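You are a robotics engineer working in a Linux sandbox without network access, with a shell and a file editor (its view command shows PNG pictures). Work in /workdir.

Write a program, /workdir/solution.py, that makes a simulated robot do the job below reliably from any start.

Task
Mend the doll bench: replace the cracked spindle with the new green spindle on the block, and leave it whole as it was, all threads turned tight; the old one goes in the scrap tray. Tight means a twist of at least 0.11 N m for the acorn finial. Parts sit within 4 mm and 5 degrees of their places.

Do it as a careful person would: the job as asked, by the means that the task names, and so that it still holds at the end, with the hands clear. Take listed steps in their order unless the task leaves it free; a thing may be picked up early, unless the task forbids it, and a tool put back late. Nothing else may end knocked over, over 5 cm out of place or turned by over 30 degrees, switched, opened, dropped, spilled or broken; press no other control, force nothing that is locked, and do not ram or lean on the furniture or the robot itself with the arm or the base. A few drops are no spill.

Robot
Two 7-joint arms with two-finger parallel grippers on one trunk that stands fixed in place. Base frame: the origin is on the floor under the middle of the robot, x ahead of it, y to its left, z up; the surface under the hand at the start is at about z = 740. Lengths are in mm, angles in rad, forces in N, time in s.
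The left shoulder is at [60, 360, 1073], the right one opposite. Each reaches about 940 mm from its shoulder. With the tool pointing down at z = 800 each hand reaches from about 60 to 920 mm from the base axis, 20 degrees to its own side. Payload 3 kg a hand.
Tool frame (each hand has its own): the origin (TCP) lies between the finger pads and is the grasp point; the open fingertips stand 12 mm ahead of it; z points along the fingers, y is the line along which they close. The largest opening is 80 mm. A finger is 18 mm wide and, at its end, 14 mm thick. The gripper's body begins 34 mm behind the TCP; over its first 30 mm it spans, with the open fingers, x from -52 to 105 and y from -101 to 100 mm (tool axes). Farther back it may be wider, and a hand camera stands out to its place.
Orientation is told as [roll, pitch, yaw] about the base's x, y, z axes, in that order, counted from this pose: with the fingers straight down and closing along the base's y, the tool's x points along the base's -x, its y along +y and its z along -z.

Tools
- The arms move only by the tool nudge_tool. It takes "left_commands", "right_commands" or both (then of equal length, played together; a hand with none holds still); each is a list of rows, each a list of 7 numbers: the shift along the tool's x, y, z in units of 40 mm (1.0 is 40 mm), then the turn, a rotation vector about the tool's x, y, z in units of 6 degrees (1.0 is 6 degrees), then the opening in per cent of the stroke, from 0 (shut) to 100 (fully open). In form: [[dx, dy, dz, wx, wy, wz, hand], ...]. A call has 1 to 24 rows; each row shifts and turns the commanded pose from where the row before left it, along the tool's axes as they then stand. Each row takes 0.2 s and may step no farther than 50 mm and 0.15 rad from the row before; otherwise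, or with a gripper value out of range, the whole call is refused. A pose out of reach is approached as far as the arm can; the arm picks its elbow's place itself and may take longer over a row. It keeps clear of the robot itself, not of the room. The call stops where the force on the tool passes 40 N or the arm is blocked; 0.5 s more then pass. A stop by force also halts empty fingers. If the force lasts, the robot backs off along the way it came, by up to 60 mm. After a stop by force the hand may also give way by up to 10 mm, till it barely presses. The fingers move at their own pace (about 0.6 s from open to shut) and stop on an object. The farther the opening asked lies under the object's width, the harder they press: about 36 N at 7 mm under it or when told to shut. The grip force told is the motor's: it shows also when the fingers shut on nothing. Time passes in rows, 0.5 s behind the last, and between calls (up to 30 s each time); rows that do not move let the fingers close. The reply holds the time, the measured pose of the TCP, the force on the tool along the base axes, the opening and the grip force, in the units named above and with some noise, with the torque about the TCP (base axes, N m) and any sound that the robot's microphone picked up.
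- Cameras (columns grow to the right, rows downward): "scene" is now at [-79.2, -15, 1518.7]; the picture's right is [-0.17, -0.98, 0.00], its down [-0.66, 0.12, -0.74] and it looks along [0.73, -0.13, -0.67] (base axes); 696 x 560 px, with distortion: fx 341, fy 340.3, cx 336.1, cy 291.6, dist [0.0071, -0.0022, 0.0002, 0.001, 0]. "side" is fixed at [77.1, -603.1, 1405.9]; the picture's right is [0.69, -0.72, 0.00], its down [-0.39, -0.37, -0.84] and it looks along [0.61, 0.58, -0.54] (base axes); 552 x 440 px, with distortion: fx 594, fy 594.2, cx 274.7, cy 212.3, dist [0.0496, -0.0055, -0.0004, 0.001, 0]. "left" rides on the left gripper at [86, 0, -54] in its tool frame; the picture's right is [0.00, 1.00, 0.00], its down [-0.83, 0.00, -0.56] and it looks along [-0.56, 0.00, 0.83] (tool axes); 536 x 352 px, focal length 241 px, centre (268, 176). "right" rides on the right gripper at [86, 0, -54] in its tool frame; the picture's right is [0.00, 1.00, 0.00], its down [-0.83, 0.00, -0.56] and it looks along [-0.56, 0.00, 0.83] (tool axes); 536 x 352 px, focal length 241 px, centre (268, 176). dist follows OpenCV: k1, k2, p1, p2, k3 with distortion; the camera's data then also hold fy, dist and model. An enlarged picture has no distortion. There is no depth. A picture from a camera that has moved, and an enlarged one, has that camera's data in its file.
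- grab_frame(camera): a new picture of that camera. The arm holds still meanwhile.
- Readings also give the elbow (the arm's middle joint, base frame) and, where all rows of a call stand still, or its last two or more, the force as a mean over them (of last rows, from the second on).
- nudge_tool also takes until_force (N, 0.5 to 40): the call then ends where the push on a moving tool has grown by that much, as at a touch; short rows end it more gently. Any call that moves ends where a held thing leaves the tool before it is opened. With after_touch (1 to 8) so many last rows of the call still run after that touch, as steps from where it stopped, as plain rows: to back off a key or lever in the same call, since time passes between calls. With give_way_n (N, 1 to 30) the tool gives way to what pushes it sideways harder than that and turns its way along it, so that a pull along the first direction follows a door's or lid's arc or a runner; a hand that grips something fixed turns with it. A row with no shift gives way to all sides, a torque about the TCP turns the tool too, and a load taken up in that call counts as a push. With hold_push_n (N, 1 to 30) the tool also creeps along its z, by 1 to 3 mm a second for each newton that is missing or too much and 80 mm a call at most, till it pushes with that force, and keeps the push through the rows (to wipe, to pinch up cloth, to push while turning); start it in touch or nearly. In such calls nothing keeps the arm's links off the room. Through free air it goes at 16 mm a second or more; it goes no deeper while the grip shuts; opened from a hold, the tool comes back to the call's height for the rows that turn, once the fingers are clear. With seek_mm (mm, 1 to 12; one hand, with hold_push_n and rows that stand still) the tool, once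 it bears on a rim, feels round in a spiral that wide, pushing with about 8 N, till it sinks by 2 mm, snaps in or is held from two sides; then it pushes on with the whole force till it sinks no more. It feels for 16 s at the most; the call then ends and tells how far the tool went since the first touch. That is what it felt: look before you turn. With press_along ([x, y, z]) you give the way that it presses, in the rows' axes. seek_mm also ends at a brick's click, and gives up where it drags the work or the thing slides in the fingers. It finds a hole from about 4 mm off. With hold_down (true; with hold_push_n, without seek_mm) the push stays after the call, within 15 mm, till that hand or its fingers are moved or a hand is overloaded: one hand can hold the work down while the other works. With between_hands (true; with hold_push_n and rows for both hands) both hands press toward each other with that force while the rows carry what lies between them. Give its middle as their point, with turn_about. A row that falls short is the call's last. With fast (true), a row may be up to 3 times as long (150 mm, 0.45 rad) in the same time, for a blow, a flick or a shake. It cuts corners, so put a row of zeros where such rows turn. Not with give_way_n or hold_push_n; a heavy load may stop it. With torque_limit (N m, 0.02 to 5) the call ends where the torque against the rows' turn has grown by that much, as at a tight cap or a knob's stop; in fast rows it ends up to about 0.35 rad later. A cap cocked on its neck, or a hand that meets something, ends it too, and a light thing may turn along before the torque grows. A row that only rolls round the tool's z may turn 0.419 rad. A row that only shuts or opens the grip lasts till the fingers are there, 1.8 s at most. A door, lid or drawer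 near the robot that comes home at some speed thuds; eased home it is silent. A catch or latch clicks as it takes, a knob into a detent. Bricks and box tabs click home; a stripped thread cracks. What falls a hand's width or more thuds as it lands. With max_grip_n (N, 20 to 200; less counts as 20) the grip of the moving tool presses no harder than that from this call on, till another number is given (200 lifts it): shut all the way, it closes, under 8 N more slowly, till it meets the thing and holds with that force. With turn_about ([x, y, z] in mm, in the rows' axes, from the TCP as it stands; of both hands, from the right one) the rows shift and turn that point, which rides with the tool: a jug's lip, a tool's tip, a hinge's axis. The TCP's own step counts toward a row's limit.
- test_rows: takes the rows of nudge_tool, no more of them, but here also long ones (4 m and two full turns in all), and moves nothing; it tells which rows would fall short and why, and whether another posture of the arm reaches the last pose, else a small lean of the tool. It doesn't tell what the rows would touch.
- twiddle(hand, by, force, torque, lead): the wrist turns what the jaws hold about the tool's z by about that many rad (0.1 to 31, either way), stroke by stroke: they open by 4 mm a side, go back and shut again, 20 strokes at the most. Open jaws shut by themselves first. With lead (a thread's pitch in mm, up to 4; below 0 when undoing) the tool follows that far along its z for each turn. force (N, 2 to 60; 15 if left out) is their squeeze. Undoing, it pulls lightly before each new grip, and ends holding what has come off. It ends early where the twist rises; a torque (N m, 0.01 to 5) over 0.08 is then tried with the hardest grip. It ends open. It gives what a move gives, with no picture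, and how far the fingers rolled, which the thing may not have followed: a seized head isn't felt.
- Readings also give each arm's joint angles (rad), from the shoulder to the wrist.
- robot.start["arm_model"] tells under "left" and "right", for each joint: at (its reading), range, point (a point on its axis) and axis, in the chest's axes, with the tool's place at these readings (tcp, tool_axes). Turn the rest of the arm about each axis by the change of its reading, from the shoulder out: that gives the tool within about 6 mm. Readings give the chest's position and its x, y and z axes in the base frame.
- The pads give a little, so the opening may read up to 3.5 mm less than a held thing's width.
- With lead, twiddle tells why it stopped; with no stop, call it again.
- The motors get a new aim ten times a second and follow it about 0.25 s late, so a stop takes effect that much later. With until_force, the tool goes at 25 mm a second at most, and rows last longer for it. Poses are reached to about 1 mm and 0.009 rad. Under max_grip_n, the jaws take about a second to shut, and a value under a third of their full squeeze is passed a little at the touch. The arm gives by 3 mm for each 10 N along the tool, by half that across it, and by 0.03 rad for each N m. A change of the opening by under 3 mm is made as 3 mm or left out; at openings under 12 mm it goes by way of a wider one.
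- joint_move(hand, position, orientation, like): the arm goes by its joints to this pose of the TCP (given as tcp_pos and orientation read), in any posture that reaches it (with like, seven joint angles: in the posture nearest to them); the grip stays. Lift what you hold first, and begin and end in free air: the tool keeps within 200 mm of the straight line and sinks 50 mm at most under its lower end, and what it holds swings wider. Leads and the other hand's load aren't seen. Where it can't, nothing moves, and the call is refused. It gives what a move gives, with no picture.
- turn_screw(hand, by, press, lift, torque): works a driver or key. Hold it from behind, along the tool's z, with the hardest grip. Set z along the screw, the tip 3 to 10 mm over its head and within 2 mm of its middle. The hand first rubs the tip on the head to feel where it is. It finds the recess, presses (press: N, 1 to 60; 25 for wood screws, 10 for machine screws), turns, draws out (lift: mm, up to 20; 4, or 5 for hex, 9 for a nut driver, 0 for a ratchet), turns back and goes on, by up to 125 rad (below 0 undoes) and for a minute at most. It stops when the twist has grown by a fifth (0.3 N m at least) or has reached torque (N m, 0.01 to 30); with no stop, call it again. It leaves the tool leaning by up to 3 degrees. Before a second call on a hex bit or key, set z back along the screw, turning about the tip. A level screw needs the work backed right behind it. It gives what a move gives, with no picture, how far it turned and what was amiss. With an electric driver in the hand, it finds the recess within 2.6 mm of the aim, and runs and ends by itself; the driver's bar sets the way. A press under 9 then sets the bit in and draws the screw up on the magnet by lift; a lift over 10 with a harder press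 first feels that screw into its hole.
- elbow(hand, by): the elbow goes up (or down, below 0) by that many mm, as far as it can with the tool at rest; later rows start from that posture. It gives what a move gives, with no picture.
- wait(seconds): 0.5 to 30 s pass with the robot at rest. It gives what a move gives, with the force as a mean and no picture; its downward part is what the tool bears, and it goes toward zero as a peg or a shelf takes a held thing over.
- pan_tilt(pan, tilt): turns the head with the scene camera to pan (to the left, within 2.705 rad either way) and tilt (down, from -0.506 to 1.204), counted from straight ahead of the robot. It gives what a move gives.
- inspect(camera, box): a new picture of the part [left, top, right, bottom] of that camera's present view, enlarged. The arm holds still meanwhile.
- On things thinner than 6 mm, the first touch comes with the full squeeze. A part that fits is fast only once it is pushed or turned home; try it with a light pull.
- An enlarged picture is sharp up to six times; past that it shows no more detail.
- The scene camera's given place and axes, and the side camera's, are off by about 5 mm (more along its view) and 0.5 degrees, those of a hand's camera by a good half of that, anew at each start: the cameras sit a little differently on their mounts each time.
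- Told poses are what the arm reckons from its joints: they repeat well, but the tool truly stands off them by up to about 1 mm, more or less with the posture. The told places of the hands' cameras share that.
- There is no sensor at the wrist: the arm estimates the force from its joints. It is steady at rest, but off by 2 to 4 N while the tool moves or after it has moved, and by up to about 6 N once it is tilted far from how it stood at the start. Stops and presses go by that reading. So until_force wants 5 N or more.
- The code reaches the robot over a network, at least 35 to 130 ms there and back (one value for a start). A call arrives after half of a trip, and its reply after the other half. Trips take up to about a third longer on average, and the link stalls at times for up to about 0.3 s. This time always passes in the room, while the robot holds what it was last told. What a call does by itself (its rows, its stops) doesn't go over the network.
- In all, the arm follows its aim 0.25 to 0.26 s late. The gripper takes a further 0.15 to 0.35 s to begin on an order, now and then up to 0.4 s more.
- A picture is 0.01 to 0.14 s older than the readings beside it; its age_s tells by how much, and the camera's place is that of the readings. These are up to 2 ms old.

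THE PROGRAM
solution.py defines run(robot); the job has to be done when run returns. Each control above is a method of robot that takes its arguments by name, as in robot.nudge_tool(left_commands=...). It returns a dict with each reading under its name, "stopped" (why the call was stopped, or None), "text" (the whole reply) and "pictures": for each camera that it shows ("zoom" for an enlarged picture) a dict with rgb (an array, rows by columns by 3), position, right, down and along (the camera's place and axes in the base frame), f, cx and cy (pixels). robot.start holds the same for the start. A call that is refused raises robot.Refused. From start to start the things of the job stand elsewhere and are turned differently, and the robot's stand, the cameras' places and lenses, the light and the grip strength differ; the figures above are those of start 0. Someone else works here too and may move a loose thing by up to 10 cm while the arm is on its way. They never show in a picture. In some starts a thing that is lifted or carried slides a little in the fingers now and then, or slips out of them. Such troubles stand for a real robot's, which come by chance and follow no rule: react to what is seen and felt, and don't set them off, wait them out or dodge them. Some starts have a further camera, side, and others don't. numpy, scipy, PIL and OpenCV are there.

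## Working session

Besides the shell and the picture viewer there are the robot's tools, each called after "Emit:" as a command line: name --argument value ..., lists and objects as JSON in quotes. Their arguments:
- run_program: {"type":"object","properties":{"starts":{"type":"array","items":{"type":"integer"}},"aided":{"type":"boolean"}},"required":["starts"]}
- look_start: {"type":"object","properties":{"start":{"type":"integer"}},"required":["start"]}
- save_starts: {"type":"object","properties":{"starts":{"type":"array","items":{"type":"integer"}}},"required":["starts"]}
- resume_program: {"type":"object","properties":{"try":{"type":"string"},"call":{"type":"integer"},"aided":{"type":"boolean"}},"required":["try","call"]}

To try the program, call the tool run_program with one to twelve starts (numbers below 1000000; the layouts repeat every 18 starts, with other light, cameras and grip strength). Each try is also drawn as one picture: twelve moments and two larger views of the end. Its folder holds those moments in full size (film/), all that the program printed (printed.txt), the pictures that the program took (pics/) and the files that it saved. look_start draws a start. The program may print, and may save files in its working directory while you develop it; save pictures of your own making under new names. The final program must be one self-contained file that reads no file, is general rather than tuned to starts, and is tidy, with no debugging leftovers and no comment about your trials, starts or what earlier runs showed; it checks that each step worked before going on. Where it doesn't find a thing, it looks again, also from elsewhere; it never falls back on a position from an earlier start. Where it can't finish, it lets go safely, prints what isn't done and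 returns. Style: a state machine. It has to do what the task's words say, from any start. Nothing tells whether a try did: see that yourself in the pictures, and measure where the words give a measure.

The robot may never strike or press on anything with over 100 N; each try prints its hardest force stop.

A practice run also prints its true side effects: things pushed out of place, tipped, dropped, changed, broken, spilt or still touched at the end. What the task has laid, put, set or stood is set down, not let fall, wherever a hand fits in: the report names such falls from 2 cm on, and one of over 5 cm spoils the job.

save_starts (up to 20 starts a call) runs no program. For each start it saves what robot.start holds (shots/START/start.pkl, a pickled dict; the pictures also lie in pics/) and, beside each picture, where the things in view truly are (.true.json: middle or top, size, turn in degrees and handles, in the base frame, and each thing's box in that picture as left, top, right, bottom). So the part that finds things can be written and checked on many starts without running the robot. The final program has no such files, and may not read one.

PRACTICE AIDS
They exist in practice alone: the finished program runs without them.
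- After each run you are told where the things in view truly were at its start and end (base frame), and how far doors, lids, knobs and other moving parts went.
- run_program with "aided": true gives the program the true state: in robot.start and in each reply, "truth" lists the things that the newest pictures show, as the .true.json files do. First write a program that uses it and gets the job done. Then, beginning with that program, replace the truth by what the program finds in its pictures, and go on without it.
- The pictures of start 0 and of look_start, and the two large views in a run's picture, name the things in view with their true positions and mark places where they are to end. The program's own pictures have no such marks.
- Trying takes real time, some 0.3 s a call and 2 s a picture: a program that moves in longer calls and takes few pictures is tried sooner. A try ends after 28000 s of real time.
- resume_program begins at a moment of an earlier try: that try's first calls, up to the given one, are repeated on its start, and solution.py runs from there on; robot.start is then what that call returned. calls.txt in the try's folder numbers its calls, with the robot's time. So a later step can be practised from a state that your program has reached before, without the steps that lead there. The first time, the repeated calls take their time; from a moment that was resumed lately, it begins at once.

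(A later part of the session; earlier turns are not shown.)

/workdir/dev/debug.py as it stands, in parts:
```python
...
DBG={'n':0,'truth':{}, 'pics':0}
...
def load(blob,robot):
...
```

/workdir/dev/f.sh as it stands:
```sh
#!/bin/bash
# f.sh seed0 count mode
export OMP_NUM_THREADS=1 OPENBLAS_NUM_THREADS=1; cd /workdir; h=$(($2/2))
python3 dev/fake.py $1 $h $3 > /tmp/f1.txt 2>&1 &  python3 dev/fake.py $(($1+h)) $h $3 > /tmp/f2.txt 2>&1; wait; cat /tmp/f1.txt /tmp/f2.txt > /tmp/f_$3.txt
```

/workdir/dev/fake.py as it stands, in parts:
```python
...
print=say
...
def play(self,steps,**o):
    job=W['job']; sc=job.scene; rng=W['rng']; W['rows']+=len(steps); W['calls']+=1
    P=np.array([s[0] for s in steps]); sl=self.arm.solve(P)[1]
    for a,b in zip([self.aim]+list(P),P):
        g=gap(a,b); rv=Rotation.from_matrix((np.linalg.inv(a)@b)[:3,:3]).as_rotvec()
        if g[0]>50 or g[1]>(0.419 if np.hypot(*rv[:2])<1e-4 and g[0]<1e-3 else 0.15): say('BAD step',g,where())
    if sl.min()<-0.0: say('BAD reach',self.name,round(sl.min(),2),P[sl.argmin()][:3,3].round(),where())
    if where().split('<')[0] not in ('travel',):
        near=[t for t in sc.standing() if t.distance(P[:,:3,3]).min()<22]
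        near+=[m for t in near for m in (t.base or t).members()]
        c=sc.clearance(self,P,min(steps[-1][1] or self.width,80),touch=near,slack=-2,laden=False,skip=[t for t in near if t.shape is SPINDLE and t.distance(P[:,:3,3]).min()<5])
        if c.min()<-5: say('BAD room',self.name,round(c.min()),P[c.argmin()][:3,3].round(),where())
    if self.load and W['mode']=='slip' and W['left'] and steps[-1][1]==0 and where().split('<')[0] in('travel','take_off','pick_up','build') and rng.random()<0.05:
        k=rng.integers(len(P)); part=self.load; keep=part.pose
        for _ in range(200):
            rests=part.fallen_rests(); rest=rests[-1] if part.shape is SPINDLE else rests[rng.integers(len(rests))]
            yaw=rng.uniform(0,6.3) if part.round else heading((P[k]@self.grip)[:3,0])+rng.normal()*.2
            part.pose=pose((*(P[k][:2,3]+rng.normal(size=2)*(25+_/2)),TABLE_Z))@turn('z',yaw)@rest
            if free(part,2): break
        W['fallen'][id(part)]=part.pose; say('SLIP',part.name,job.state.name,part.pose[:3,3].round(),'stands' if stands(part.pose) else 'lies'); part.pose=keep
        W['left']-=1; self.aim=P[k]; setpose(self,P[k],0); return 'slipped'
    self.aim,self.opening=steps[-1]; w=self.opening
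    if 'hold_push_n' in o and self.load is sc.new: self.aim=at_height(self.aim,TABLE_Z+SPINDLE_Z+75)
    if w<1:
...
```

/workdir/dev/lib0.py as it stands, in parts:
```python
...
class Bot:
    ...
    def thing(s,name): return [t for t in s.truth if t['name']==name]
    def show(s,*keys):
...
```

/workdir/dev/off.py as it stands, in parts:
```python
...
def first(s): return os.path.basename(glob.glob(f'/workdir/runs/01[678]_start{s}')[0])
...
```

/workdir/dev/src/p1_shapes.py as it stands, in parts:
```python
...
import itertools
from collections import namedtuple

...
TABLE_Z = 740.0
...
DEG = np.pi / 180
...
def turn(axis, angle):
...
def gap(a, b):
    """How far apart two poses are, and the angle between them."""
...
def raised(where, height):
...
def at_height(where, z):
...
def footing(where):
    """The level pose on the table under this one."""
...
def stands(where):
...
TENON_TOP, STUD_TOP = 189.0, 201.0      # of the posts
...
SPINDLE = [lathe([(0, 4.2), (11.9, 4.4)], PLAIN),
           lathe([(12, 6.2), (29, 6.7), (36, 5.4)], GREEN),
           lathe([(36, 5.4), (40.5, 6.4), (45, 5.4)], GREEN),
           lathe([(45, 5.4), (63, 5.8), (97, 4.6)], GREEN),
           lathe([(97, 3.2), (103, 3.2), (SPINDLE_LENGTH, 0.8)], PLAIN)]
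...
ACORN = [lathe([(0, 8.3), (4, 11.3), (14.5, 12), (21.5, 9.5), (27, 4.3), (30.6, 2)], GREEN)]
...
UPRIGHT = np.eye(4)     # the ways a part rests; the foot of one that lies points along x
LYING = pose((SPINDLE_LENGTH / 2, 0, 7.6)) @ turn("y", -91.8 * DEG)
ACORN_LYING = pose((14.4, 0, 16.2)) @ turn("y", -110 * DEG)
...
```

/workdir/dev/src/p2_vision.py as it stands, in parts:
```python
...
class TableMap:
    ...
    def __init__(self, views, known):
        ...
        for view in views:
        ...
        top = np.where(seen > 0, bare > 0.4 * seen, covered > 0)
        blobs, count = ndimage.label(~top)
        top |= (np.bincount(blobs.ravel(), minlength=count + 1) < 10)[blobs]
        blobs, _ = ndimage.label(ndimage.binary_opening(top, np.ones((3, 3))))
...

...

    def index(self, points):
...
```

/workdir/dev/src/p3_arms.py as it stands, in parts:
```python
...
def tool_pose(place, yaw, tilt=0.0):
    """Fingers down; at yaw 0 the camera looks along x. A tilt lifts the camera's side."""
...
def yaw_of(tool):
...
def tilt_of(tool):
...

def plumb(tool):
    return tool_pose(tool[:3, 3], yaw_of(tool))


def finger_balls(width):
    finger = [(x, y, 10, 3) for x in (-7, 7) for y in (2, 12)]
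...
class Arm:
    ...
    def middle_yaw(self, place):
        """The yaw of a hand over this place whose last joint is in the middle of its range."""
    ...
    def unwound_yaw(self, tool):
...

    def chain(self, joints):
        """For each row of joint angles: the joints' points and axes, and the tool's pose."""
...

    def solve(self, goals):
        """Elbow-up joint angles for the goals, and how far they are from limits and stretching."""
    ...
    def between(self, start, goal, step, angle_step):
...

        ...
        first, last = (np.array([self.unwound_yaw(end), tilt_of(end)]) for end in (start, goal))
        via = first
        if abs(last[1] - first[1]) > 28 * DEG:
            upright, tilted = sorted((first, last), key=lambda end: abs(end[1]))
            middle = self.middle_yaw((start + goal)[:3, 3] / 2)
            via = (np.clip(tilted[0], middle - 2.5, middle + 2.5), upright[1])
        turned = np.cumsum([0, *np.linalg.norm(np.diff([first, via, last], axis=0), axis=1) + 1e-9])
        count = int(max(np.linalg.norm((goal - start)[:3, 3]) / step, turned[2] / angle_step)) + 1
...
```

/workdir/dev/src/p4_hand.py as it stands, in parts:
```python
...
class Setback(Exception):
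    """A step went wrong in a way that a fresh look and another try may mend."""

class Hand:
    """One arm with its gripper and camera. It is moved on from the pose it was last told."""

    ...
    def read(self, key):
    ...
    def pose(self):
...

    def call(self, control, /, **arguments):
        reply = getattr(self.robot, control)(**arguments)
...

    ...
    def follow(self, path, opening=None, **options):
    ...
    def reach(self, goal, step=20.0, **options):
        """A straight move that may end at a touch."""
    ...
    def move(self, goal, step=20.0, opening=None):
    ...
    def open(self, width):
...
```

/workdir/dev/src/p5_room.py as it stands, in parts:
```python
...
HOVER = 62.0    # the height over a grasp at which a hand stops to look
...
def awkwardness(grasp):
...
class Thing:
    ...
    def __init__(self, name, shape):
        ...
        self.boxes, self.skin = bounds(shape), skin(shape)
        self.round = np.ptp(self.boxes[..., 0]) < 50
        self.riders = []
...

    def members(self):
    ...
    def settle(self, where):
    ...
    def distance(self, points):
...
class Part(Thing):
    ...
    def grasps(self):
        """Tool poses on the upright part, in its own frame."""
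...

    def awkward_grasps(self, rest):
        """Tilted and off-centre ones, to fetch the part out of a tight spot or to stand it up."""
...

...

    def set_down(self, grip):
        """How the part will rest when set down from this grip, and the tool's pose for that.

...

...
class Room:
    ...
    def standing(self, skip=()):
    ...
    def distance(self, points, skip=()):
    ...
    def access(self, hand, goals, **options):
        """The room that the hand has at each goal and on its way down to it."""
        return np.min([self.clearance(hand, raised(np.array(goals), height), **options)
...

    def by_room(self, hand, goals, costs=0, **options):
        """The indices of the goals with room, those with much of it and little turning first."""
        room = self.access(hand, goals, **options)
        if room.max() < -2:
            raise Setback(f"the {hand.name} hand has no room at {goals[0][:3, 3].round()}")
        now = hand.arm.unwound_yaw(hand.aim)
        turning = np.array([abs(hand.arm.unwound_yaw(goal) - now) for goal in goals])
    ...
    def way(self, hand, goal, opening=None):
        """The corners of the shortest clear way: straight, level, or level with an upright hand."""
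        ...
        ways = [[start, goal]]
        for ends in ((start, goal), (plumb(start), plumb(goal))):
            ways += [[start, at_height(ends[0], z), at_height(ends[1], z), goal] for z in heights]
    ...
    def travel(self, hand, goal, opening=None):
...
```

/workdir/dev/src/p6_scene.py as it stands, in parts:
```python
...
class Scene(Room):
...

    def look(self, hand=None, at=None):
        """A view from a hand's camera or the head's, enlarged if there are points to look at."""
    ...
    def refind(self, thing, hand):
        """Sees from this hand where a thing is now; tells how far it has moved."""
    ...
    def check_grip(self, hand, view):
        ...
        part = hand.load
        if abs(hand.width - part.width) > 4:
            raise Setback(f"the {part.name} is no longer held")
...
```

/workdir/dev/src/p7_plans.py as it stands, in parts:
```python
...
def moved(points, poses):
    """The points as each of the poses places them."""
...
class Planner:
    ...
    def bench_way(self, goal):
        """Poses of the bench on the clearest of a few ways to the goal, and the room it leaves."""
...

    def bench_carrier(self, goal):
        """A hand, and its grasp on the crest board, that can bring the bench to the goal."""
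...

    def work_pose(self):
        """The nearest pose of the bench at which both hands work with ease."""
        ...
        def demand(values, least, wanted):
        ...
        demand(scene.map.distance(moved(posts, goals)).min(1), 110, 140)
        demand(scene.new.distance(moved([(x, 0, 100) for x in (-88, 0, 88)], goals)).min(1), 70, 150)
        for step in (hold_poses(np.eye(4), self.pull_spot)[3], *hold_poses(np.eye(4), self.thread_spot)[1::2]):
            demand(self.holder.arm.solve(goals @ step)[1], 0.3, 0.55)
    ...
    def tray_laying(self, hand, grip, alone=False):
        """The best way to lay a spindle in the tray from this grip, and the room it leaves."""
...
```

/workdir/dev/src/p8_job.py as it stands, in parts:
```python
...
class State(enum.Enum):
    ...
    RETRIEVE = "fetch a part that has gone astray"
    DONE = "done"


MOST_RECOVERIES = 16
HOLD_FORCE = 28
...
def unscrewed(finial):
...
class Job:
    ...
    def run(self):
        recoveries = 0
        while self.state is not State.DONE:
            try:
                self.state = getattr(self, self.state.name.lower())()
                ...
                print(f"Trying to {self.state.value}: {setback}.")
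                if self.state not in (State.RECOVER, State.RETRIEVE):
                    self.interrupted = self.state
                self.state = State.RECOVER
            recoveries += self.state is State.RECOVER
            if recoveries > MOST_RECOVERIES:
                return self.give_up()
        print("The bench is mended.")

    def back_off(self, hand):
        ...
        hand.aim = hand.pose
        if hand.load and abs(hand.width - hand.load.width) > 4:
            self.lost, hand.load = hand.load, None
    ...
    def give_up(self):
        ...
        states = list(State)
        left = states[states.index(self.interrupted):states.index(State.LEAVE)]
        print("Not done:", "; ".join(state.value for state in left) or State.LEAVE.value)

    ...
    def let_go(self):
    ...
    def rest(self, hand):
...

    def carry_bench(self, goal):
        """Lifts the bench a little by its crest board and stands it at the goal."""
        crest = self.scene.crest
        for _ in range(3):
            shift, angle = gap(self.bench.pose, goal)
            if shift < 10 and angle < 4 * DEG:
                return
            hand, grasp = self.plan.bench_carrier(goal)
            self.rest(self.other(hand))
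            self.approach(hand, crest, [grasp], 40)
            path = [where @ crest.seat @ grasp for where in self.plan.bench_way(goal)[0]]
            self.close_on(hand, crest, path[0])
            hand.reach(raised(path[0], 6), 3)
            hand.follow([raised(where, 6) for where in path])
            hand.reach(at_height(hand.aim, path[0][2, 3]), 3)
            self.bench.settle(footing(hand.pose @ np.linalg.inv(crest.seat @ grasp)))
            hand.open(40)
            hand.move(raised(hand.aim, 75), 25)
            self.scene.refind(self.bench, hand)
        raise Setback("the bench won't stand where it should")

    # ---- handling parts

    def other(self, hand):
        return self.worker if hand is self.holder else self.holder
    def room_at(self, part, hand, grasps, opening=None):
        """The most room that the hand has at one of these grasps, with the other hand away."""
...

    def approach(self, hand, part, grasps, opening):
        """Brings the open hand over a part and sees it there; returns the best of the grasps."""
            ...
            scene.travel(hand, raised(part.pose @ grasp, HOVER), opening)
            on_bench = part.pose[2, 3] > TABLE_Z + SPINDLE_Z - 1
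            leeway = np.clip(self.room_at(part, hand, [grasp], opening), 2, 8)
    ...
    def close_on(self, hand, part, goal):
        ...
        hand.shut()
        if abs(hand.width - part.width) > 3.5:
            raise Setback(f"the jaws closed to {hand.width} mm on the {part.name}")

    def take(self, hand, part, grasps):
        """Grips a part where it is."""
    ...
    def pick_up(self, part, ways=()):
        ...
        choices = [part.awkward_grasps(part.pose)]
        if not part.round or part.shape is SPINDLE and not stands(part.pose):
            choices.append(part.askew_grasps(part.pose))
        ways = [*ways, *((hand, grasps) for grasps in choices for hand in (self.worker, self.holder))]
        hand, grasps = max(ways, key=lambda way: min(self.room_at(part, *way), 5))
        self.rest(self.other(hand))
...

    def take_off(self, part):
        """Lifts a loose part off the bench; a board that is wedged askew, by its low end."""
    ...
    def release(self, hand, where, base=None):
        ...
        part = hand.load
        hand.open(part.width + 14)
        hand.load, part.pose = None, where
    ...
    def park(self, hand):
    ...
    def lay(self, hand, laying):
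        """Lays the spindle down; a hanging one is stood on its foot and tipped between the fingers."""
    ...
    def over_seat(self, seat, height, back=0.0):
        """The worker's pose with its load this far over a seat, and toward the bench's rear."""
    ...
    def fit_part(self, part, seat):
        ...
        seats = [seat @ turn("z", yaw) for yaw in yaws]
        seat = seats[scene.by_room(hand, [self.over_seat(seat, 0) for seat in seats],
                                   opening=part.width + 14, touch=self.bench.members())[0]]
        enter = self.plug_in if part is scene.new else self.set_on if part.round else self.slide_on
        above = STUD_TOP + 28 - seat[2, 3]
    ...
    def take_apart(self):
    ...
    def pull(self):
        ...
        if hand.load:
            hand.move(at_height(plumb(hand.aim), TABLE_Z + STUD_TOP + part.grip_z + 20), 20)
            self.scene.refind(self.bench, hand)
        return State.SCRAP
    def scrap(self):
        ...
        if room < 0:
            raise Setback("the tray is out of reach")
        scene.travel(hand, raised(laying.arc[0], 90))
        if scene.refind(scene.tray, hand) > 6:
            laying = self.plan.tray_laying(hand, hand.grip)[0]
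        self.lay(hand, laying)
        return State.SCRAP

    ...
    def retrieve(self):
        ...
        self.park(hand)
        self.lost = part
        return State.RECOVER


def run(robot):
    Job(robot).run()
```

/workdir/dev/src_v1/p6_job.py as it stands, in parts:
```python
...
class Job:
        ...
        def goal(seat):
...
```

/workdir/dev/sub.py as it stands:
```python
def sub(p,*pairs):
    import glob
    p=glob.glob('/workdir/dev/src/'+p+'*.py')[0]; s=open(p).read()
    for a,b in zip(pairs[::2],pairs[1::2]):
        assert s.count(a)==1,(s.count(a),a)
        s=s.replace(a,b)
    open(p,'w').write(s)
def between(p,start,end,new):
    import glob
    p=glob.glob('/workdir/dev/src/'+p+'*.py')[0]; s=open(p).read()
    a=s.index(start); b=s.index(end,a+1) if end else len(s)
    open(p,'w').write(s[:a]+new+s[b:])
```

```bash
cd /workdir; cat > /tmp/e.py <<'E'
exec(open('/workdir/dev/sub.py').read())
sub('p8','''            hand.move(at_height(plumb(hand.aim), TABLE_Z + STUD_TOP + part.grip_z + 20), 20)
''','''            plumb = tool_pose(hand.aim[:3, 3], yaw_of(hand.aim))
            hand.move(at_height(plumb, TABLE_Z + STUD_TOP + part.grip_z + 20), 20)
''','''        if scene.refind(scene.tray, hand) > 6:
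            laying = self.plan.tray_laying(hand, hand.grip)[0]
        self.lay(hand, laying)
''','''        if scene.refind(scene.tray, hand) < 8:
            self.lay(hand, laying)
''','''        recoveries = 0
        while self.state is not State.DONE:
            try:''','''        visits = Counter()
        while self.state is not State.DONE:
            visits[self.state] += 1
            if visits[self.state] > MOST_VISITS:
                return self.give_up()
            try:''','''            recoveries += self.state is State.RECOVER
            if recoveries > MOST_RECOVERIES:
                return self.give_up()
''','','MOST_RECOVERIES = 16','MOST_VISITS = 20                        # to any one state',
'''        left = states[states.index(self.interrupted):states.index(State.LEAVE)]
''','''        last = self.interrupted if self.state in (State.RECOVER, State.RETRIEVE) else self.state
        left = states[states.index(last):states.index(State.LEAVE)]
''')
sub('p1','from collections import namedtuple','from collections import Counter, namedtuple')
sub('p5','''(plumb(start), plumb(goal))''','''(hand.arm.upright(start), hand.arm.upright(goal))''')
sub('p3','''def plumb(tool):
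    return tool_pose(tool[:3, 3], yaw_of(tool))


''','','''    def chain(self''','''    def upright(self, tool):
        """The pose with its fingers straight down, turned back from the last joint's limit."""
        middle = self.middle_yaw(tool[:3, 3])
        return tool_pose(tool[:3, 3], np.clip(self.unwound_yaw(tool), middle - 2.5, middle + 2.5))

    def chain(self''','''        via = first
        if abs(last[1] - first[1]) > 28 * DEG:
            upright, tilted = sorted((first, last), key=lambda end: abs(end[1]))
            middle = self.middle_yaw((start + goal)[:3, 3] / 2)
            via = (np.clip(tilted[0], middle - 2.5, middle + 2.5), upright[1])
''','''        via = first
        if abs(last[1] - first[1]) > 20 * DEG:
            steep, tilted = sorted((start, goal), key=lambda end: abs(tilt_of(end)))
            via = (self.unwound_yaw(self.upright(tilted)), tilt_of(steep))
''')
E
python3 /tmp/e.py; grep -h 'track tray' runs/0[45]*_start10*/log.txt | sed -E 's/.*moved \[ *//; s/\]//; s/ERR.*//' | awk '{printf "%.0f ", sqrt($1*$1+$2*$2)+1.75*sqrt($4*$4)}'; echo; dev/f.sh 216 54 slip; grep -c OK /tmp/f_slip.txt; grep -E 'FAIL|!!.*!!|BAD' /tmp/f_slip.txt | sed -E 's/!! the (left|right) hand was stopped: slipped. ;//; s/ hand has//g' | cut -c1-260
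```

```text
1 5 5 6 5 4 7 1 0 3 1 4 4 4 2 3 6 6 1 4 1 2 3 3 3 3 1 7 7 1 0 0 0 0 0 0 0 0 1 0 1 1 0 1 1 0 1 0 1 0 0 1 1 0 0 0 0 5 2 5 4 2 3 3 3 2 2 3 3 3 3 3 3 4 2 2 2 
34
216 L0 FAIL 14s rows2849 home72/140 SLIP rail TAKE_APART [ 633. -251.  740.] stands ; !! the rail doesn't come off. ; !! the jaws closed to 10.8 mm on the rail.x16 ; Not done: take off the finials, the crest board and the rail; pull out the cracked spindle; la
217 L1 FAIL 11s rows4203 home53/100 SLIP finial TAKE_APART [ 638. -248.  740.] stands ; !! the finial doesn't come off. ; !! the fingers lost the finial: 0.0.x19 ; Not done: take off the finials, the crest board and the rail; pull out the cracked spindle; lay 
219 L3 FAIL 22s rows1662 home74/27 SLIP finial TAKE_APART [ 679. -422.  756.] lies ;  !! the right no clear way to [714. 196. 903.].x2 ; !! the right no clear way to [721. 207. 903.]. ; !! the right no clear way to [710. 200. 903.]. ; !! the right no clear way
221 L5 OK 18s rows2909 home1/0 SLIP finial TAKE_APART [ 464. -298.  756.] lies ;  !! the left no room at [ 474. -301.  756.].x2
223 L7 FAIL 5s rows921 home112/29 SLIP finial TAKE_APART [ 709. -358.  756.] lies ;  !! the right no room at [ 703. -350.  756.].x4 ; !! the right no room at [ 704. -350.  756.]. ; !! the right no room at [ 705. -349.  756.].x3 ; !! the right no room at [ 704.
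227 L11 FAIL 18s rows1426 home46/152 SLIP rail TAKE_APART [ 685. -271.  740.] stands ;  !! the right no room at [ 778. -264.  757.].x5 ; !! the right no room at [ 779. -265.  757.]. ; !! the right no room at [ 779. -264.  757.]. ; !! the right no room at [ 778
229 L13 FAIL 7s rows939 home139/106 SLIP finial TAKE_APART [769. -49. 756.] lies ;  !! the right no room at [776. -41. 756.].x2 ; !! the right no room at [777. -39. 756.].x3 ; !! the right no room at [775. -40. 756.].x4 ; !! the right no room at [774. -41. 756
230 L14 FAIL 14s rows2849 home57/77 SLIP rail TAKE_APART [ 623. -269.  740.] stands ; !! the rail doesn't come off. ; !! the jaws closed to 10.8 mm on the rail.x16 ; Not done: take off the finials, the crest board and the rail; pull out the cracked spindle; la
234 L0 FAIL 31s rows1291 home68/141 SLIP finial TAKE_APART [ 502. -255.  756.] lies ;  !! the right no clear way to [ 509. -248.  817.]. ; !! the right no clear way to [ 510. -248.  817.]. ; !! the right no clear way to [ 509. -249.  817.].x3 ; !! the right no
237 L3 FAIL 13s rows928 home75/27 SLIP finial TAKE_APART [735. -68. 740.] stands ;  !! the right no room at [735. -68. 759.]. ; !! the right no room at [735. -67. 759.]. ; !! the right no room at [735. -69. 759.].x5 ; !! the right no room at [735. -70. 759.]. 
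241 L7 FAIL 25s rows1540 home119/29 SLIP cracked spindle SCRAP [ 581. -201.  748.] lies ;  !! the right no room at [ 650. -210.  757.].x5 ; !! the right no room at [ 649. -210.  757.].x2 ; !! the right no room at [ 650. -211.  757.]. ; !! the right no room at 
242 L8 FAIL 11s rows3630 home95/82 SLIP finial TAKE_APART [ 619. -257.  756.] lies ; !! the finial doesn't come off. ; !! the fingers lost the finial: 0.0.x18 ; Not done: take off the finials, the crest board and the rail; pull out the cracked spindle; lay the
243 L9 FAIL 5s rows918 home44/49 SLIP finial TAKE_APART [ 636. -169.  756.] lies ;  !! the right no room at [ 646. -165.  756.].x2 ; !! the right no room at [ 647. -166.  756.]. ; !! the right no room at [ 648. -165.  756.]. ; !! the right no room at [ 649. -1
248 L14 FAIL 13s rows2850 home56/76 SLIP rail TAKE_APART [ 659. -255.  740.] stands ; !! the rail doesn't come off. ; !! the jaws closed to 10.8 mm on the rail.x16 ; Not done: take off the finials, the crest board and the rail; pull out the cracked spindle; la
251 L17 FAIL 13s rows4261 home67/128 SLIP finial TAKE_APART [ 526. -283.  740.] stands ; !! the finial doesn't come off. ; !! the fingers lost the finial: 0.0.x18 ; Not done: take off the finials, the crest board and the rail; pull out the cracked spindle; lay
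255 L3 FAIL 21s rows1580 home72/26 !! the right no clear way to [719. 205. 903.].x2 ; !! the right no clear way to [720. 206. 903.].x2 ; !! the right no clear way to [719. 203. 903.]. ; !! the right no clear way to [721. 205. 903.]. ; !! the right no clear way
256 L4 FAIL 12s rows4110 home42/156 SLIP finial TAKE_APART [ 488. -136.  756.] lies ; !! the finial doesn't come off. ; !! the fingers lost the finial: 0.0.x18 ; Not done: take off the finials, the crest board and the rail; pull out the cracked spindle; lay th
257 L5 FAIL 9s rows1319 home85/109 SLIP finial TAKE_APART [ 525. -303.  756.] lies ;  !! the left no room at [ 536. -304.  756.].x3 ; !! the left no room at [ 536. -303.  756.].x5 ; !! the left no room at [ 537. -303.  756.].x3 ; !! the left no room at [ 536. 
259 L7 FAIL 10s rows4170 home116/29 SLIP finial TAKE_APART [ 752. -317.  740.] stands ; !! the finial doesn't come off. ; !! the fingers lost the finial: 0.0.x19 ; Not done: take off the finials, the crest board and the rail; pull out the cracked spindle; lay 
262 L10 FAIL 11s rows4253 home69/70 SLIP finial TAKE_APART [ 610. -251.  756.] lies ; !! the finial doesn't come off. ; !! the fingers lost the finial: 0.0.x19 ; Not done: take off the finials, the crest board and the rail; pull out the cracked spindle; lay th
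263 L11 FAIL 11s rows1308 home40/152 SLIP finial TAKE_APART [ 623. -324.  756.] lies ;  !! the right no room at [ 632. -320.  756.].x3 ; !! the right no room at [ 631. -320.  756.]. ; !! the right no room at [ 633. -319.  756.].x5 ; !! the right no room at [ 6
```

```bash
cd /workdir; sed -i 's/^MOST_RECOVERIES=.*/_r=Job.recover\ndef recover(self):\n    W["rec"]=W.get("rec",0)+1\n    if W["rec"]>(int(sys.argv[3]) if len(sys.argv)>3 else 1): self.state=State.DONE; return State.DONE\n    return _r(self)\nJob.recover=recover/' dev/fv.py; sed -i "s/and rng.random()<0.05:/and (len(steps)>4 or 'take_off' not in where()) and rng.random()<0.05:/" dev/fake.py;  python3 dev/fv.py 255 slip 0| cut -c1-220;  python3 dev/fv.py 234 slip 1| cut -c1-220
```

```text
noway way<travel<scrap [ 612.  -68. 1037.] 50 0 -> [719. 205. 903.] -149 27
   [ 58.  83. 104. 129. 155. 183. 211. 239. 241. 241.] [ 0.49  0.26  0.    1.82 -0.    1.07 -0.39]
   [  65.   95.  118.  128.  137.  150.  150. -300. -300. -300.] [ 0.72  1.08  0.    0.96 -0.13  0.64 -2.88]
Trying to lay the cracked spindle in the tray: the right hand has no clear way to [719. 205. 903.].
The bench is mended.
SLIP new spindle BUILD [ 626. -329.  748.] lies
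Trying to fit the new spindle, the rail, the crest board and the finials: the right hand was stopped: slipped.
The bench is mended.
```

```bash
cd /workdir; sed -i 's/if abs(last\[1\] - first\[1\]) > 20 \* DEG:/if abs(last[1] - first[1]) > 28 * DEG:/' dev/src/p3_arms.py; python3 dev/fake.py 175 1 move | cut -c1-300 &  python3 dev/fake.py 255 1 none | cut -c1-300; wait; ls runs/042_start1017 | grep -v '^[sv][0-9]'; cat runs/042_start1017/printed.txt | head; grep -n "ODD" runs/042_start1017/log.txt runs/039_start1012/log.txt runs/041_start1017/log.txt | cut -c1-200
```

```text
255 L3 OK 12s rows2436 home1/0 
175 L13 OK 23s rows2971 home1/0 MOVE tray SCRAP track<refind<scrap [854. 133.] [864.  76.] ; !! the left hand has no clear way to [626. 144. 818.]. ; !! the left hand has no clear way to [626. 145. 818.]. ; !! the left hand has no clear way to [818.  87. 850.].
calls.txt
film
film.png
log.txt
pics
printed.txt
solution.py
Trying to fit the new spindle, the rail, the crest board and the finials: the right hand was stopped: stopped in row 24 (right hand): the held thing left the tool; the commanded pose is now the measured one.
Trying to fit the new spindle, the rail, the crest board and the finials: the right hand has no clear way to [ 610. -205.  821.].
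runs/042_start1017/log.txt:10:    ODD finial held=False believed [ 480. -279.  755.] truth acorn finial [574,-270,756] 97/0
runs/042_start1017/log.txt:54:    ODD finial held=False believed [ 617. -200.  755.] truth acorn finial [611,-204,756] -113/0
runs/039_start1012/log.txt:184:    ODD rail held=False believed [ 608. -139.  746.] truth spindle rail [608,-139,907] 170/0
runs/041_start1017/log.txt:15:    ODD block held=False believed [ 587. -451.  752.] truth block [582,-445,752] -102/0
runs/041_start1017/log.txt:16:    ODD new spindle held=False believed [ 594. -424.  806.] truth green spindl [588,-417,806] -102/0
runs/041_start1017/log.txt:220:    ODD tray held=False believed [625. 142. 756.] truth scrap tray [625,149,756] -80/0
runs/041_start1017/log.txt:236:    ODD block held=False believed [ 587. -451.  752.] truth block [583,-444,752] -103/0
runs/041_start1017/log.txt:376:    ODD finial held=False believed [ 480. -279.  755.] truth acorn finial [552,-272,756] 98/0
runs/041_start1017/log.txt:389:    ODD finial held=False believed [ 480. -279.  755.] truth acorn finial [574,-270,756] 97/0
```

```bash
cd /workdir; cat > /tmp/e.py <<'E'
exec(open('/workdir/dev/sub.py').read())
between('p5','    def awkward_grasps','    def set_down','''    def lying(self):
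        return LYING if self.shape is SPINDLE else ACORN_LYING

    def awkward_grasps(self, rest):
        """Tilted and off-centre ones, to fetch the part out of a tight spot or to stand it up."""
        tilts = np.array([-28, -14, 0, 15, 30, 45] + [55] * (self.shape is ACORN)) * DEG
        heights = 1 + 12 * np.cos(tilts) + 9 * abs(np.sin(tilts))
        if stands(rest):
            xs = [0] if self.round else np.linspace(-94, 94, 9)
            heights += self.grip_z - 13
        else:
            xs = (-38, -20, 10, 40) if self.shape is SPINDLE else [4]
        yaws = np.arange(0, 360, 15 if self.round and stands(rest) else 180) * DEG
        to_part = UPRIGHT if stands(rest) else np.linalg.inv(self.lying())
        return [to_part @ tool_pose((x, 0, z), yaw, tilt)
                for x in xs for yaw in yaws for z, tilt in zip(heights, tilts)]

    def askew_grasps(self, rest):
        """Those for a part with no room to either side; shutting, the jaws turn it."""
        xs = [2] if self.shape is ACORN else (-15, 15)
        skews = [30, 45] + [58] * self.round + [74, 90] * (self.shape is ACORN)
        to_part = UPRIGHT if stands(rest) else np.linalg.inv(self.lying())
        return [to_part @ tool_pose((x, 0, 17), yaw * DEG, tilt * DEG)
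                for x in xs for skew in skews for yaw in (skew, -skew, 180 + skew, 180 - skew)
                for tilt in (-28, -14, 0, 15, 30, 45)]

    def opening(self, grasp):
        """The jaws' opening on the way to a grasp; it is wide where they close askew."""
        if abs(grasp[2 if self.round else 0, 1]) > 0.3:
            return 46 if self.shape is ACORN else 80
        return max(self.width + 17, 30)

''')
sub('p5','self.round = np.ptp(self.boxes[..., 0]) < 50','self.round = bool(np.ptp(self.boxes[..., 0]) < 50)')
sub('p4','''    def call(self''','''    def has_lost_load(self):
        return self.load is not None and self.width < self.load.width - 4

    def call(self''')
sub('p6','if abs(hand.width - part.width) > 4:','if hand.has_lost_load():')
sub('p8','if hand.load and abs(hand.width - hand.load.width) > 4:','if hand.has_lost_load():',
'''        if abs(hand.width - part.width) > 3.5:
            raise Setback(f"the jaws closed''','''        if not -3.5 < hand.width - part.width < (3.5 if stands(part.pose) else 9):
            raise Setback(f"the jaws closed''',
'if not part.round or part.shape is SPINDLE and not stands(part.pose):','if not (part.round and stands(part.pose)):',
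'hand.open(part.width + 14)','hand.open(max(hand.width, part.width) + 14)')
E
python3 /tmp/e.py; dev/f.sh 216 54 slip; grep -c OK /tmp/f_slip.txt; grep -c SLIP /tmp/f_slip.txt; grep -E 'FAIL|!!.*!!|BAD' /tmp/f_slip.txt | sed -E 's/!! the (left|right) hand was stopped: slipped. ;//; s/ hand has//g' | cut -c1-190
```

```text
49
43
217 L1 OK 15s rows2792 home0/0 SLIP finial TAKE_APART [ 638. -248.  740.] stands ;  !! the right no room at [ 638. -248.  759.].
218 L2 FAIL 17s rows1398 home86/129 SLIP crest board TAKE_APART [ 647. -272.  740.] stands ;  !! the left no room at [ 740. -280.  763.].x5 ; !! the right no room at [ 741. -279.  763.].x2 ;
223 L7 OK 14s rows2679 home1/0 SLIP finial TAKE_APART [ 668. -500.  756.] lies ;  BAD reach right -0.01 [ 623. -515.  786.] travel<park<retrieve
226 L10 FAIL 16s rows1376 home67/72 SLIP crest board TAKE_APART [ 574. -236.  740.] stands ;  !! the right no room at [ 665. -258.  763.]. ; !! the right no room at [ 665. -260.  763.]. ; !!
227 L11 OK 22s rows3030 home0/0 SLIP rail TAKE_APART [ 609. -314.  740.] stands ;  !! the left no clear way to [ 539. -306.  819.]. ; !! the left no clear way to [639. -27. 787.]. ; !! the l
239 L5 FAIL 53s rows1469 home84/108 SLIP rail TAKE_APART [ 587. -330.  740.] stands ;  !! the left no clear way to [ 493. -332.  819.].x2 ; !! the left no clear way to [ 493. -331.  819.].x2
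243 L9 FAIL 17s rows932 home44/49 SLIP finial TAKE_APART [ 626. -207.  756.] lies ;  !! the right no clear way to [ 637. -202.  819.]. ; !! the right no clear way to [ 637. -203.  819.]. ; !
257 L5 FAIL 34s rows1452 home82/109 SLIP rail TAKE_APART [ 591. -346.  740.] stands ;  !! the left no clear way to [ 497. -348.  819.]. ; !! the left no clear way to [ 497. -349.  819.].x6 ;
263 L11 OK 20s rows2893 home0/0 SLIP cracked spindle SCRAP [602. 226. 748.] lies ;  !! the right no room at [584. 160. 757.]. ; !! the right no room at [583. 160. 757.].x2 ; !! the right no 
```

```bash
cd /workdir; python3 dev/fv.py 243 slip 1| cut -c1-200 | sed -n 3,5p & python3 dev/fv.py 239 slip 1| cut -c1-200 | sed -n 3,5p; wait; python3 dev/fv.py 175 move 2 | cut -c1-200 | grep -A2 noway; python3 -c "
import pickle;print(pickle.load(open('shots/0/start.pkl','rb'))['arm_model']['right']['range'])"
```

```text
noway way<travel<approach [ 520. -250. 1200.] 0 0 -> [ 637. -202.  819.] -125 45
   [225. 225. 225. 225. 225. 225. 225. 225. 225. 225.] [ 0.24 -0.28  0.    2.04  0.    1.38  0.24]
   [ 16.  12.  10.  14.  21.  33.  50.  73.  99. 127.] [0.23 0.51 0.   2.12 1.82 0.5  0.72]
noway way<travel<approach [599. -55. 990.] -90 -42 -> [ 493. -332.  819.] 1 -28
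   [208. 218. 230. 245. 263. 282. 294. 296. 293. 290.] [ 0.57  0.36  0.    1.91  1.03  0.72 -1.76]
   [ 12.  13.  16.   2.  -5. -28. -40. -51. -55. -71.] [ 1.08  1.12  0.    1.02 -0.59  0.85  1.46]
noway way<travel<approach [626. 144. 815.] -60 0 -> [626. 144. 818.] -240 26
   [ 48.  73.  87. 102. 110. 124. 142. 163. 182. 201.] [ 0.36  0.56  0.    2.    0.    0.58 -0.68]
   [  53.   74.   89.  110.  129.  140.  156.  168. -198. -203.] [0.4  0.53 0.   2.11 1.12 0.3  1.45]
--
noway way<travel<approach [ 520.  250. 1200.] 0 0 -> [626. 145. 818.] -240 26
   [331. 331. 331. 331. 331. 331. 331. 331. 331. 331.] [ 0.23 -0.28  0.    2.04  0.    1.38  0.23]
   [  53.   74.   89.  110.  129.  141.  156.  169. -199. -203.] [0.4  0.53 0.   2.11 1.12 0.3  1.45]
--
noway way<travel<scrap [638.  69. 786.] 90 26 -> [818.  87. 850.] -178 26
   [ 13.   0.  15.  28.  28.  34.  53.  79. 105. 127.] [0.43 0.7  0.   1.87 0.87 0.55 1.24]
   [ 52.  56.  67.  77.  95. 116. 141. 166. 178. 193.] [ 0.35  0.92  0.    1.37 -0.38  0.45 -2.45]
[[-2.86234, 2.86234], [-1.72788, 1.72788], [-2.86234, 2.86234], [0.10472, 3.03687], [-2.86234, 2.86234], [-0.57596, 3.12414], [-3.64774, 2.07694]]
```

```bash
cd /workdir; cat > /tmp/e.py <<'E'
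exec(open('/workdir/dev/sub.py').read())
between('p8','    def approach(self','            on_bench = part.pose','''    def best_grasp(self, hand, part, grasps, opening=None):
        """The easiest of the grasps that the hand has room at and a way to, or None."""
        scene, opening = self.scene, opening or part.opening(grasps[0])
        costs = [awkwardness(grasp) for grasp in grasps]
        for index in scene.by_room(hand, part.pose @ grasps, costs, opening=opening, skip=[part])[:12]:
            if scene.way(hand, raised(part.pose @ grasps[index], HOVER), opening):
                return grasps[index]
        return None

    def approach(self, hand, part, grasps, opening):
        """Brings the open hand over a part and sees it there; returns the best of the grasps."""
        scene = self.scene
        for _ in range(4):
            grasp = self.best_grasp(hand, part, grasps, opening)
            if grasp is None:
                raise Setback(f"the {hand.name} hand can't get at the {part.name}")
            scene.travel(hand, raised(part.pose @ grasp, HOVER), opening)
''')
between('p8','        hand, grasps = max(ways','    def take_off','''        for hand, grasps in sorted(ways, key=lambda way: -min(self.room_at(part, *way), 5)):
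            self.rest(self.other(hand))
            if self.best_grasp(hand, part, grasps) is not None:
                self.take(hand, part, grasps)
                hand.move(raised(hand.aim, 30), 6)
                return hand
        raise Setback(f"neither hand can get at the {part.name}")

''')
sub('p8','''        seat = seats[scene.by_room(hand, [self.over_seat(seat, 0) for seat in seats],
                                   opening=part.width + 14, touch=self.bench.members())[0]]
''','''        roomy = scene.by_room(hand, [self.over_seat(seat, 0) for seat in seats],
                              opening=part.width + 14, touch=self.bench.members())
        if not len(roomy):
            raise Setback(f"there is no room to fit the {part.name}")
        seat = seats[roomy[0]]
''')
sub('p5','''        if room.max() < -2:
            raise Setback(f"the {hand.name} hand has no room at {goals[0][:3, 3].round()}")
''','')
E
python3 /tmp/e.py; grep -n by_room dev/src/*; dev/f.sh 216 72 slip; grep -c OK /tmp/f_slip.txt; grep -c SLIP /tmp/f_slip.txt; grep -E 'FAIL|!!.*!!|BAD' /tmp/f_slip.txt | sed -E 's/!! the (left|right) hand was stopped: slipped. ;//; s/ hand has//g' | cut -c1-190
```

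```text
dev/src/p5_room.py:174:    def by_room(self, hand, goals, costs=0, **options):
dev/src/p8_job.py:270:        for index in scene.by_room(hand, part.pose @ grasps, costs, opening=opening, skip=[part])[:12]:
dev/src/p8_job.py:412:        roomy = scene.by_room(hand, [self.over_seat(seat, 0) for seat in seats],
Still running in the background as job /tmp/bash_jobs.1000/44af71cb492c (pid 5075).
```

```bash
tail -n +4 /tmp/bash_jobs.1000/44af71cb492c/stdout
```

```text
65
56
217 L1 OK 17s rows2804 home0/0 SLIP finial TAKE_APART [ 638. -248.  740.] stands ;  !! neither hand can get at the finial.
218 L2 FAIL 23s rows1614 home86/129 SLIP crest board TAKE_APART [ 647. -272.  740.] stands ;  !! neither hand can get at the crest board.x20 ; Not done: take off the finials, the crest board
223 L7 OK 15s rows2679 home1/0 SLIP finial TAKE_APART [ 668. -500.  756.] lies ;  BAD reach right -0.01 [ 623. -515.  786.] travel<park<retrieve
226 L10 FAIL 23s rows1604 home67/72 SLIP crest board TAKE_APART [ 574. -236.  740.] stands ;  !! neither hand can get at the crest board.x20 ; Not done: take off the finials, the crest board
239 L5 FAIL 48s rows1685 home84/108 SLIP rail TAKE_APART [ 587. -330.  740.] stands ;  !! neither hand can get at the rail.x20 ; Not done: take off the finials, the crest board and the rail;
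243 L9 FAIL 19s rows1160 home44/49 SLIP finial TAKE_APART [ 626. -207.  756.] lies ;  !! neither hand can get at the finial.x20 ; Not done: take off the finials, the crest board and the rail
263 L11 OK 21s rows2953 home0/0 SLIP cracked spindle SCRAP [602. 226. 748.] lies ;  !! neither hand can get at the cracked spindle.x5
271 L1 OK 16s rows2870 home1/0 SLIP new spindle BUILD [ 551. -323.  748.] lies ;  BAD reach right -0.01 [ 553. -412.  989.] travel<park<retrieve
279 L9 FAIL 14s rows1146 home46/49 SLIP finial TAKE_APART [ 686. -136.  756.] lies ;  !! neither hand can get at the finial.x20 ; Not done: take off the finials, the crest board and the rail
282 L12 FAIL 17s rows1527 home86/86 SLIP finial TAKE_APART [ 606. -333.  756.] lies ;  !! neither hand can get at the finial.x20 ; Not done: take off the finials, the crest board and the rai
283 L13 FAIL 23s rows1537 home141/107 SLIP crest board TAKE_APART [638. -84. 740.] stands ;  !! neither hand can get at the crest board.x20 ; Not done: take off the finials, the crest board 
```

```bash
cd /workdir; cp -r dev/src dev/src_bak_1330; cat > /tmp/e.py <<'E'
exec(open('/workdir/dev/sub.py').read())
between('p8','    def carry_bench(self','    # ---- handling parts','''    def carry_bench(self, goal):
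        """Moves the bench by its top part: lifted a little if that is screwed on, or else slid."""
        scene, top = self.scene, self.scene.top_part()
        lift = 6 * all(finial.base is self.bench and not unscrewed(finial) for finial in scene.finials)
        opening = 24 if top.round else 40
        for _ in range(3):
            shift, angle = gap(self.bench.pose, goal)
            if shift < 10 and angle < 4 * DEG:
                return
            hand, grasp = self.plan.bench_carrier(goal, opening)
            self.rest(self.other(hand))
            self.approach(hand, top, [grasp], opening)
            path = [where @ top.rest @ grasp for where in self.plan.bench_way(goal)[0]]
            self.close_on(hand, top, path[0])
            hand.reach(raised(path[0], lift), 3)
            hand.follow([raised(where, lift) for where in path])
            hand.reach(at_height(hand.aim, path[0][2, 3]), 3)
            self.bench.settle(footing(hand.pose @ np.linalg.inv(top.rest @ grasp)))
            hand.open(opening)
            hand.move(raised(hand.aim, 75), 25)
            scene.refind(self.bench, hand)
        raise Setback("the bench won't stand where it should")

''')
between('p7','    def bench_carrier(self','    def work_pose','''    def bench_carrier(self, goal, opening):
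        """A hand, and its grasp on the top part, that can bring the bench to the goal."""
        top = self.scene.top_part()
        way = raised(np.array(self.bench_way(goal)[0]) @ top.rest, HOVER)

        def ease(choice):
            hand, grasp = choice
            room = self.scene.access(hand, [top.pose @ grasp], opening=opening, skip=[top], alone=True)
            return min(room[0] + 15, 100 * hand.arm.solve(way @ grasp)[1].min(), 25)

        return max(itertools.product((self.worker, self.holder), top.grasps()), key=ease)

''')
sub('p7','''        demand(scene.new.distance(moved([(x, 0, 100) for x in (-88, 0, 88)], goals)).min(1), 70, 150)
''','''        if scene.new.base is not bench:
            demand(scene.new.distance(moved([(x, 0, 100) for x in (-88, 0, 88)], goals)).min(1), 70, 150)
        for part in scene.loose_parts():
            demand(part.distance(moved(bench.skin * (1, 1, 0), goals)).min(1), 40, 80)
''')
sub('p6','''    def look(self, hand=None''','''    def loose_parts(self):
        return [thing for thing in self.standing() if isinstance(thing, Part) and thing.base is None]

    def top_part(self):
        """The uppermost board on the bench, or else a sound spindle near its middle."""
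        spindles = sorted(self.spindles, key=lambda spindle: abs(spindle.seat[0, 3]))
        return next(part for part in (self.crest, self.rail, *spindles)
                    if part.base is self.bench and part is not self.cracked)

    def look(self, hand=None''')
sub('p4','''class Hand:''','''class Cramped(Setback):
    """A hand has no room for its next step."""


class Hand:''')
sub('p8','raise Setback(f"the {hand.name} hand can\'t get at','raise Cramped(f"the {hand.name} hand can\'t get at',
'raise Setback(f"neither hand','raise Cramped(f"neither hand','raise Setback(f"there is no room to fit','raise Cramped(f"there is no room to fit',
'raise Setback("the tray is out of reach")','raise Cramped("the tray is out of reach")',
'''    DONE = "done"

''','''    MAKE_ROOM = "shift the bench to where there is room"
    DONE = "done"


DETOURS = (State.RECOVER, State.RETRIEVE, State.MAKE_ROOM)''',
'''                if self.state not in (State.RECOVER, State.RETRIEVE):
                    self.interrupted = self.state
                self.state = State.RECOVER
''','''                if self.state not in DETOURS:
                    self.interrupted = self.state
                cramped = isinstance(setback, Cramped) and self.state is not State.MAKE_ROOM
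                self.state = State.MAKE_ROOM if cramped else State.RECOVER
''','if self.state in (State.RECOVER, State.RETRIEVE) else','if self.state in DETOURS else',
'''        self.lost = part
        return State.RECOVER
''','''        self.lost = part
        return State.RECOVER

    def make_room(self):
        self.let_go()
        for hand in self.hands:
            if hand.load:
                self.park(hand)
        self.carry_bench(self.plan.work_pose())
        return State.RECOVER
''')
E
python3 /tmp/e.py; export OMP_NUM_THREADS=1; (for s in 218 226 239 243 263; do python3 dev/fake.py $s 1 slip; done > /tmp/f1.txt 2>&1 & (for s in 279 282 283; do python3 dev/fake.py $s 1 slip; done; for s in 121 140; do python3 dev/fake.py $s 1 move; done) > /tmp/f2.txt 2>&1; wait); cat /tmp/f1.txt /tmp/f2.txt | sed -E 's/!! the (left|right) hand was stopped: slipped. ;//; s/ hand has//g' | cut -c1-290
```

```text
218 L2 OK 16s rows2752 home1/0 SLIP crest board TAKE_APART [ 647. -272.  740.] stands ;  !! neither hand can get at the crest board.
226 L10 OK 18s rows2817 home1/0 SLIP crest board TAKE_APART [ 574. -236.  740.] stands ;  !! neither hand can get at the crest board.
239 L5 OK 23s rows2878 home1/0 SLIP rail TAKE_APART [ 587. -330.  740.] stands ;  !! neither hand can get at the rail.
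243 L9 OK 20s rows2886 home0/0 SLIP finial TAKE_APART [ 626. -207.  756.] lies ;  !! neither hand can get at the finial.
263 L11 OK 25s rows2953 home0/0 SLIP cracked spindle SCRAP [602. 226. 748.] lies ;  !! neither hand can get at the cracked spindle.x5
279 L9 FAIL 26s rows1297 home109/59 SLIP finial TAKE_APART [ 686. -136.  756.] lies ;  !! neither hand can get at the finial.x20 ; Not done: take off the finials, the crest board and the rail; pull out the cracked spindle; lay the cracked spindle in the tray; fit the new spindle, the rail,
282 L12 FAIL 21s rows1527 home86/86 SLIP finial TAKE_APART [ 606. -333.  756.] lies ;  !! neither hand can get at the finial.x20 ; !! there is no place to work on the bench.x20 ; Not done: take off the finials, the crest board and the rail; pull out the cracked spindle; lay the cracked spi
283 L13 OK 24s rows2999 home1/0 SLIP crest board TAKE_APART [638. -84. 740.] stands ;  !! neither hand can get at the crest board.
121 L13 OK 22s rows2895 home0/0 MOVE bench BUILD track<refind<fit_part [639. -41.] [715.  -2.] ; !! there is no room to fit the finial.
140 L14 OK 14s rows2681 home1/0 MOVE bench BUILD track<refind<fit_part [ 674. -211.] [ 753. -154.] ; !! there is no room to fit the finial.
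```

```bash
cd /workdir; python3 dev/fv.py 279 slip 2 | cut -c1-150 | head -3; cp pics/show.png /tmp/a.png; python3 dev/fv.py 282 slip 1 | cut -c1-150 | head -1;  python3 -c "
import cv2,numpy as np
cv2.imwrite('pics/show.png',np.hstack([cv2.imread('/tmp/a.png')[100:,150:],cv2.imread('pics/show.png')[100:,150:]]))"
```

```text
SLIP finial TAKE_APART [ 686. -136.  756.] lies
Trying to take off the finials, the crest board and the rail: the right hand was stopped: slipped.
Trying to fetch a part that has gone astray: neither hand can get at the finial.
SLIP finial TAKE_APART [ 606. -333.  756.] lies
```

View /workdir/pics/show.png

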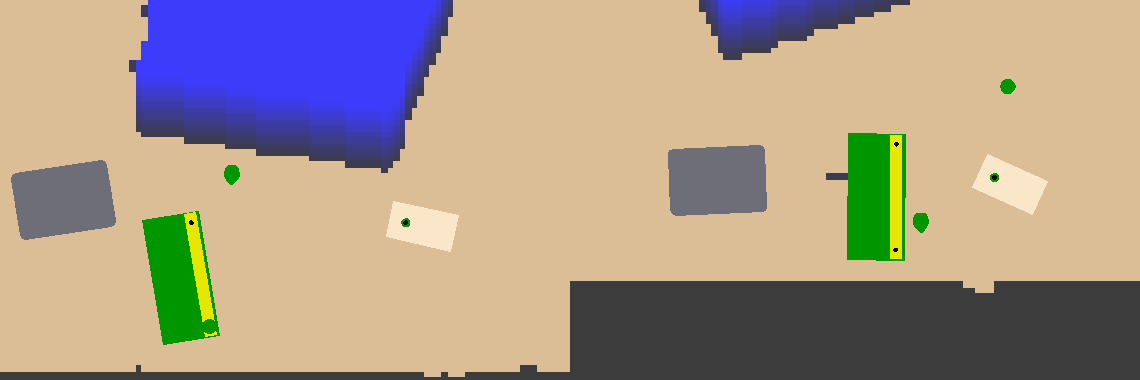

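```bash
cd /workdir; cat > /tmp/e.py <<'E'
exec(open('/workdir/dev/sub.py').read())
sub('p2','''        blobs, count = ndimage.label(~top)
''','''        top |= ndimage.binary_closing(top, np.ones((3, 3))) & (covered > 0)
        blobs, count = ndimage.label(~top)
''')
E
python3 /tmp/e.py; rm /tmp/layout*.pkl; cat > dev/x7.py <<'E'

def EXPERIMENT(job):
    DBG['job']=job; P=job.bench.pose
    for Q in (P@pose((0,-70,0))@turn('z',10*DEG), P@pose((20,0,0)), P@pose((30,-60,0))@turn('z',10*DEG)):
        job.let_go(); print('ODD slide by',job.scene.top_part().name)
        job.carry_bench(Q)
        job.state=job.take_apart()
    job.run()
E
python3 dev/build.py resume=051_start1026:117 exp=dev/x7.py stop=build rec=2
```

```text
(no output)
```

Emit:
resume_program --try "runs/051_start1026" --call 117 --aided true

```text
start 1026: the program ran to its end; ended at 431 s after 91 calls; force stops 0; side effects: none; picture: runs/052_start1026/film.png
truly, at the start (base frame, mm): doll bench seat middle [657.0, -183.0, 841.0], turned -39.0 degrees; green spindle middle [638.0, -126.0, 857.0], turned -39.0 degrees; green spindle middle [665.0, -147.0, 857.0], turned -39.0 degrees; green spindle middle [636.0, -427.0, 806.0], turned -113.0 degrees; green spindle middle [717.0, -190.0, 857.0], turned -39.0 degrees; spindle rail middle [678.0, -158.0, 907.0], turned -39.0 degrees; yellow crest board middle [678.0, -158.0, 933.0], turned -39.0 degrees; acorn finial middle [610.0, -103.0, 946.0], turned -39.0 degrees; acorn finial middle [746.0, -214.0, 946.0], turned -39.0 degrees; cracked spindle middle [691.0, -169.0, 857.0], turned -39.0 degrees; doll scrap top [668.0, 129.0, 744.0], turned -57.0 degrees; block middle [625.0, -452.0, 752.0], turned -113.0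 degrees; scrap tray middle [668.0, 129.0, 756.0], turned -57.0 degrees
truly, at the end (base frame, mm): doll bench seat middle [619.0, -167.0, 841.0], turned 180.0 degrees; green spindle middle [670.0, -199.0, 857.0], turned 180.0 degrees; green spindle middle [636.0, -199.0, 857.0], turned 180.0 degrees; green spindle middle [636.0, -427.0, 806.0], turned -113.0 degrees; green spindle middle [568.0, -199.0, 857.0], turned 180.0 degrees; spindle rail middle [619.0, -199.0, 907.0], turned 180.0 degrees; yellow crest board middle [500.0, -380.0, 760.0], turned -90.0 degrees; acorn finial middle [720.0, -501.0, 756.0], turned 126.0 degrees; acorn finial middle [580.0, -360.0, 756.0], turned 135.0 degrees; cracked spindle middle [602.0, -199.0, 857.0], turned 180.0 degrees; doll scrap top [668.0, 129.0, 744.0], turned -57.0 degrees; block middle [625.0, -452.0, 752.0], turned -113.0 degrees; leaflet middle [915.0, -72.0, 873.0], turned -95.0 degrees; scrap tray middle [668.0, 129.0, 756.0], turned -57.0 degrees
ERR T Traceback (most recent call last): | File "solution.py", line 2374, in run | if EXPERIMENT: EXPERIMENT(job) | File "solution.py", line 2384, in EXPERIMENT | job.carry_bench(Q) | File "solution.py", line 1687, in carry_bench | raise Setback("the bench won't stand where it should") | <run_path>.Setback: the bench won't stand where it should
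```

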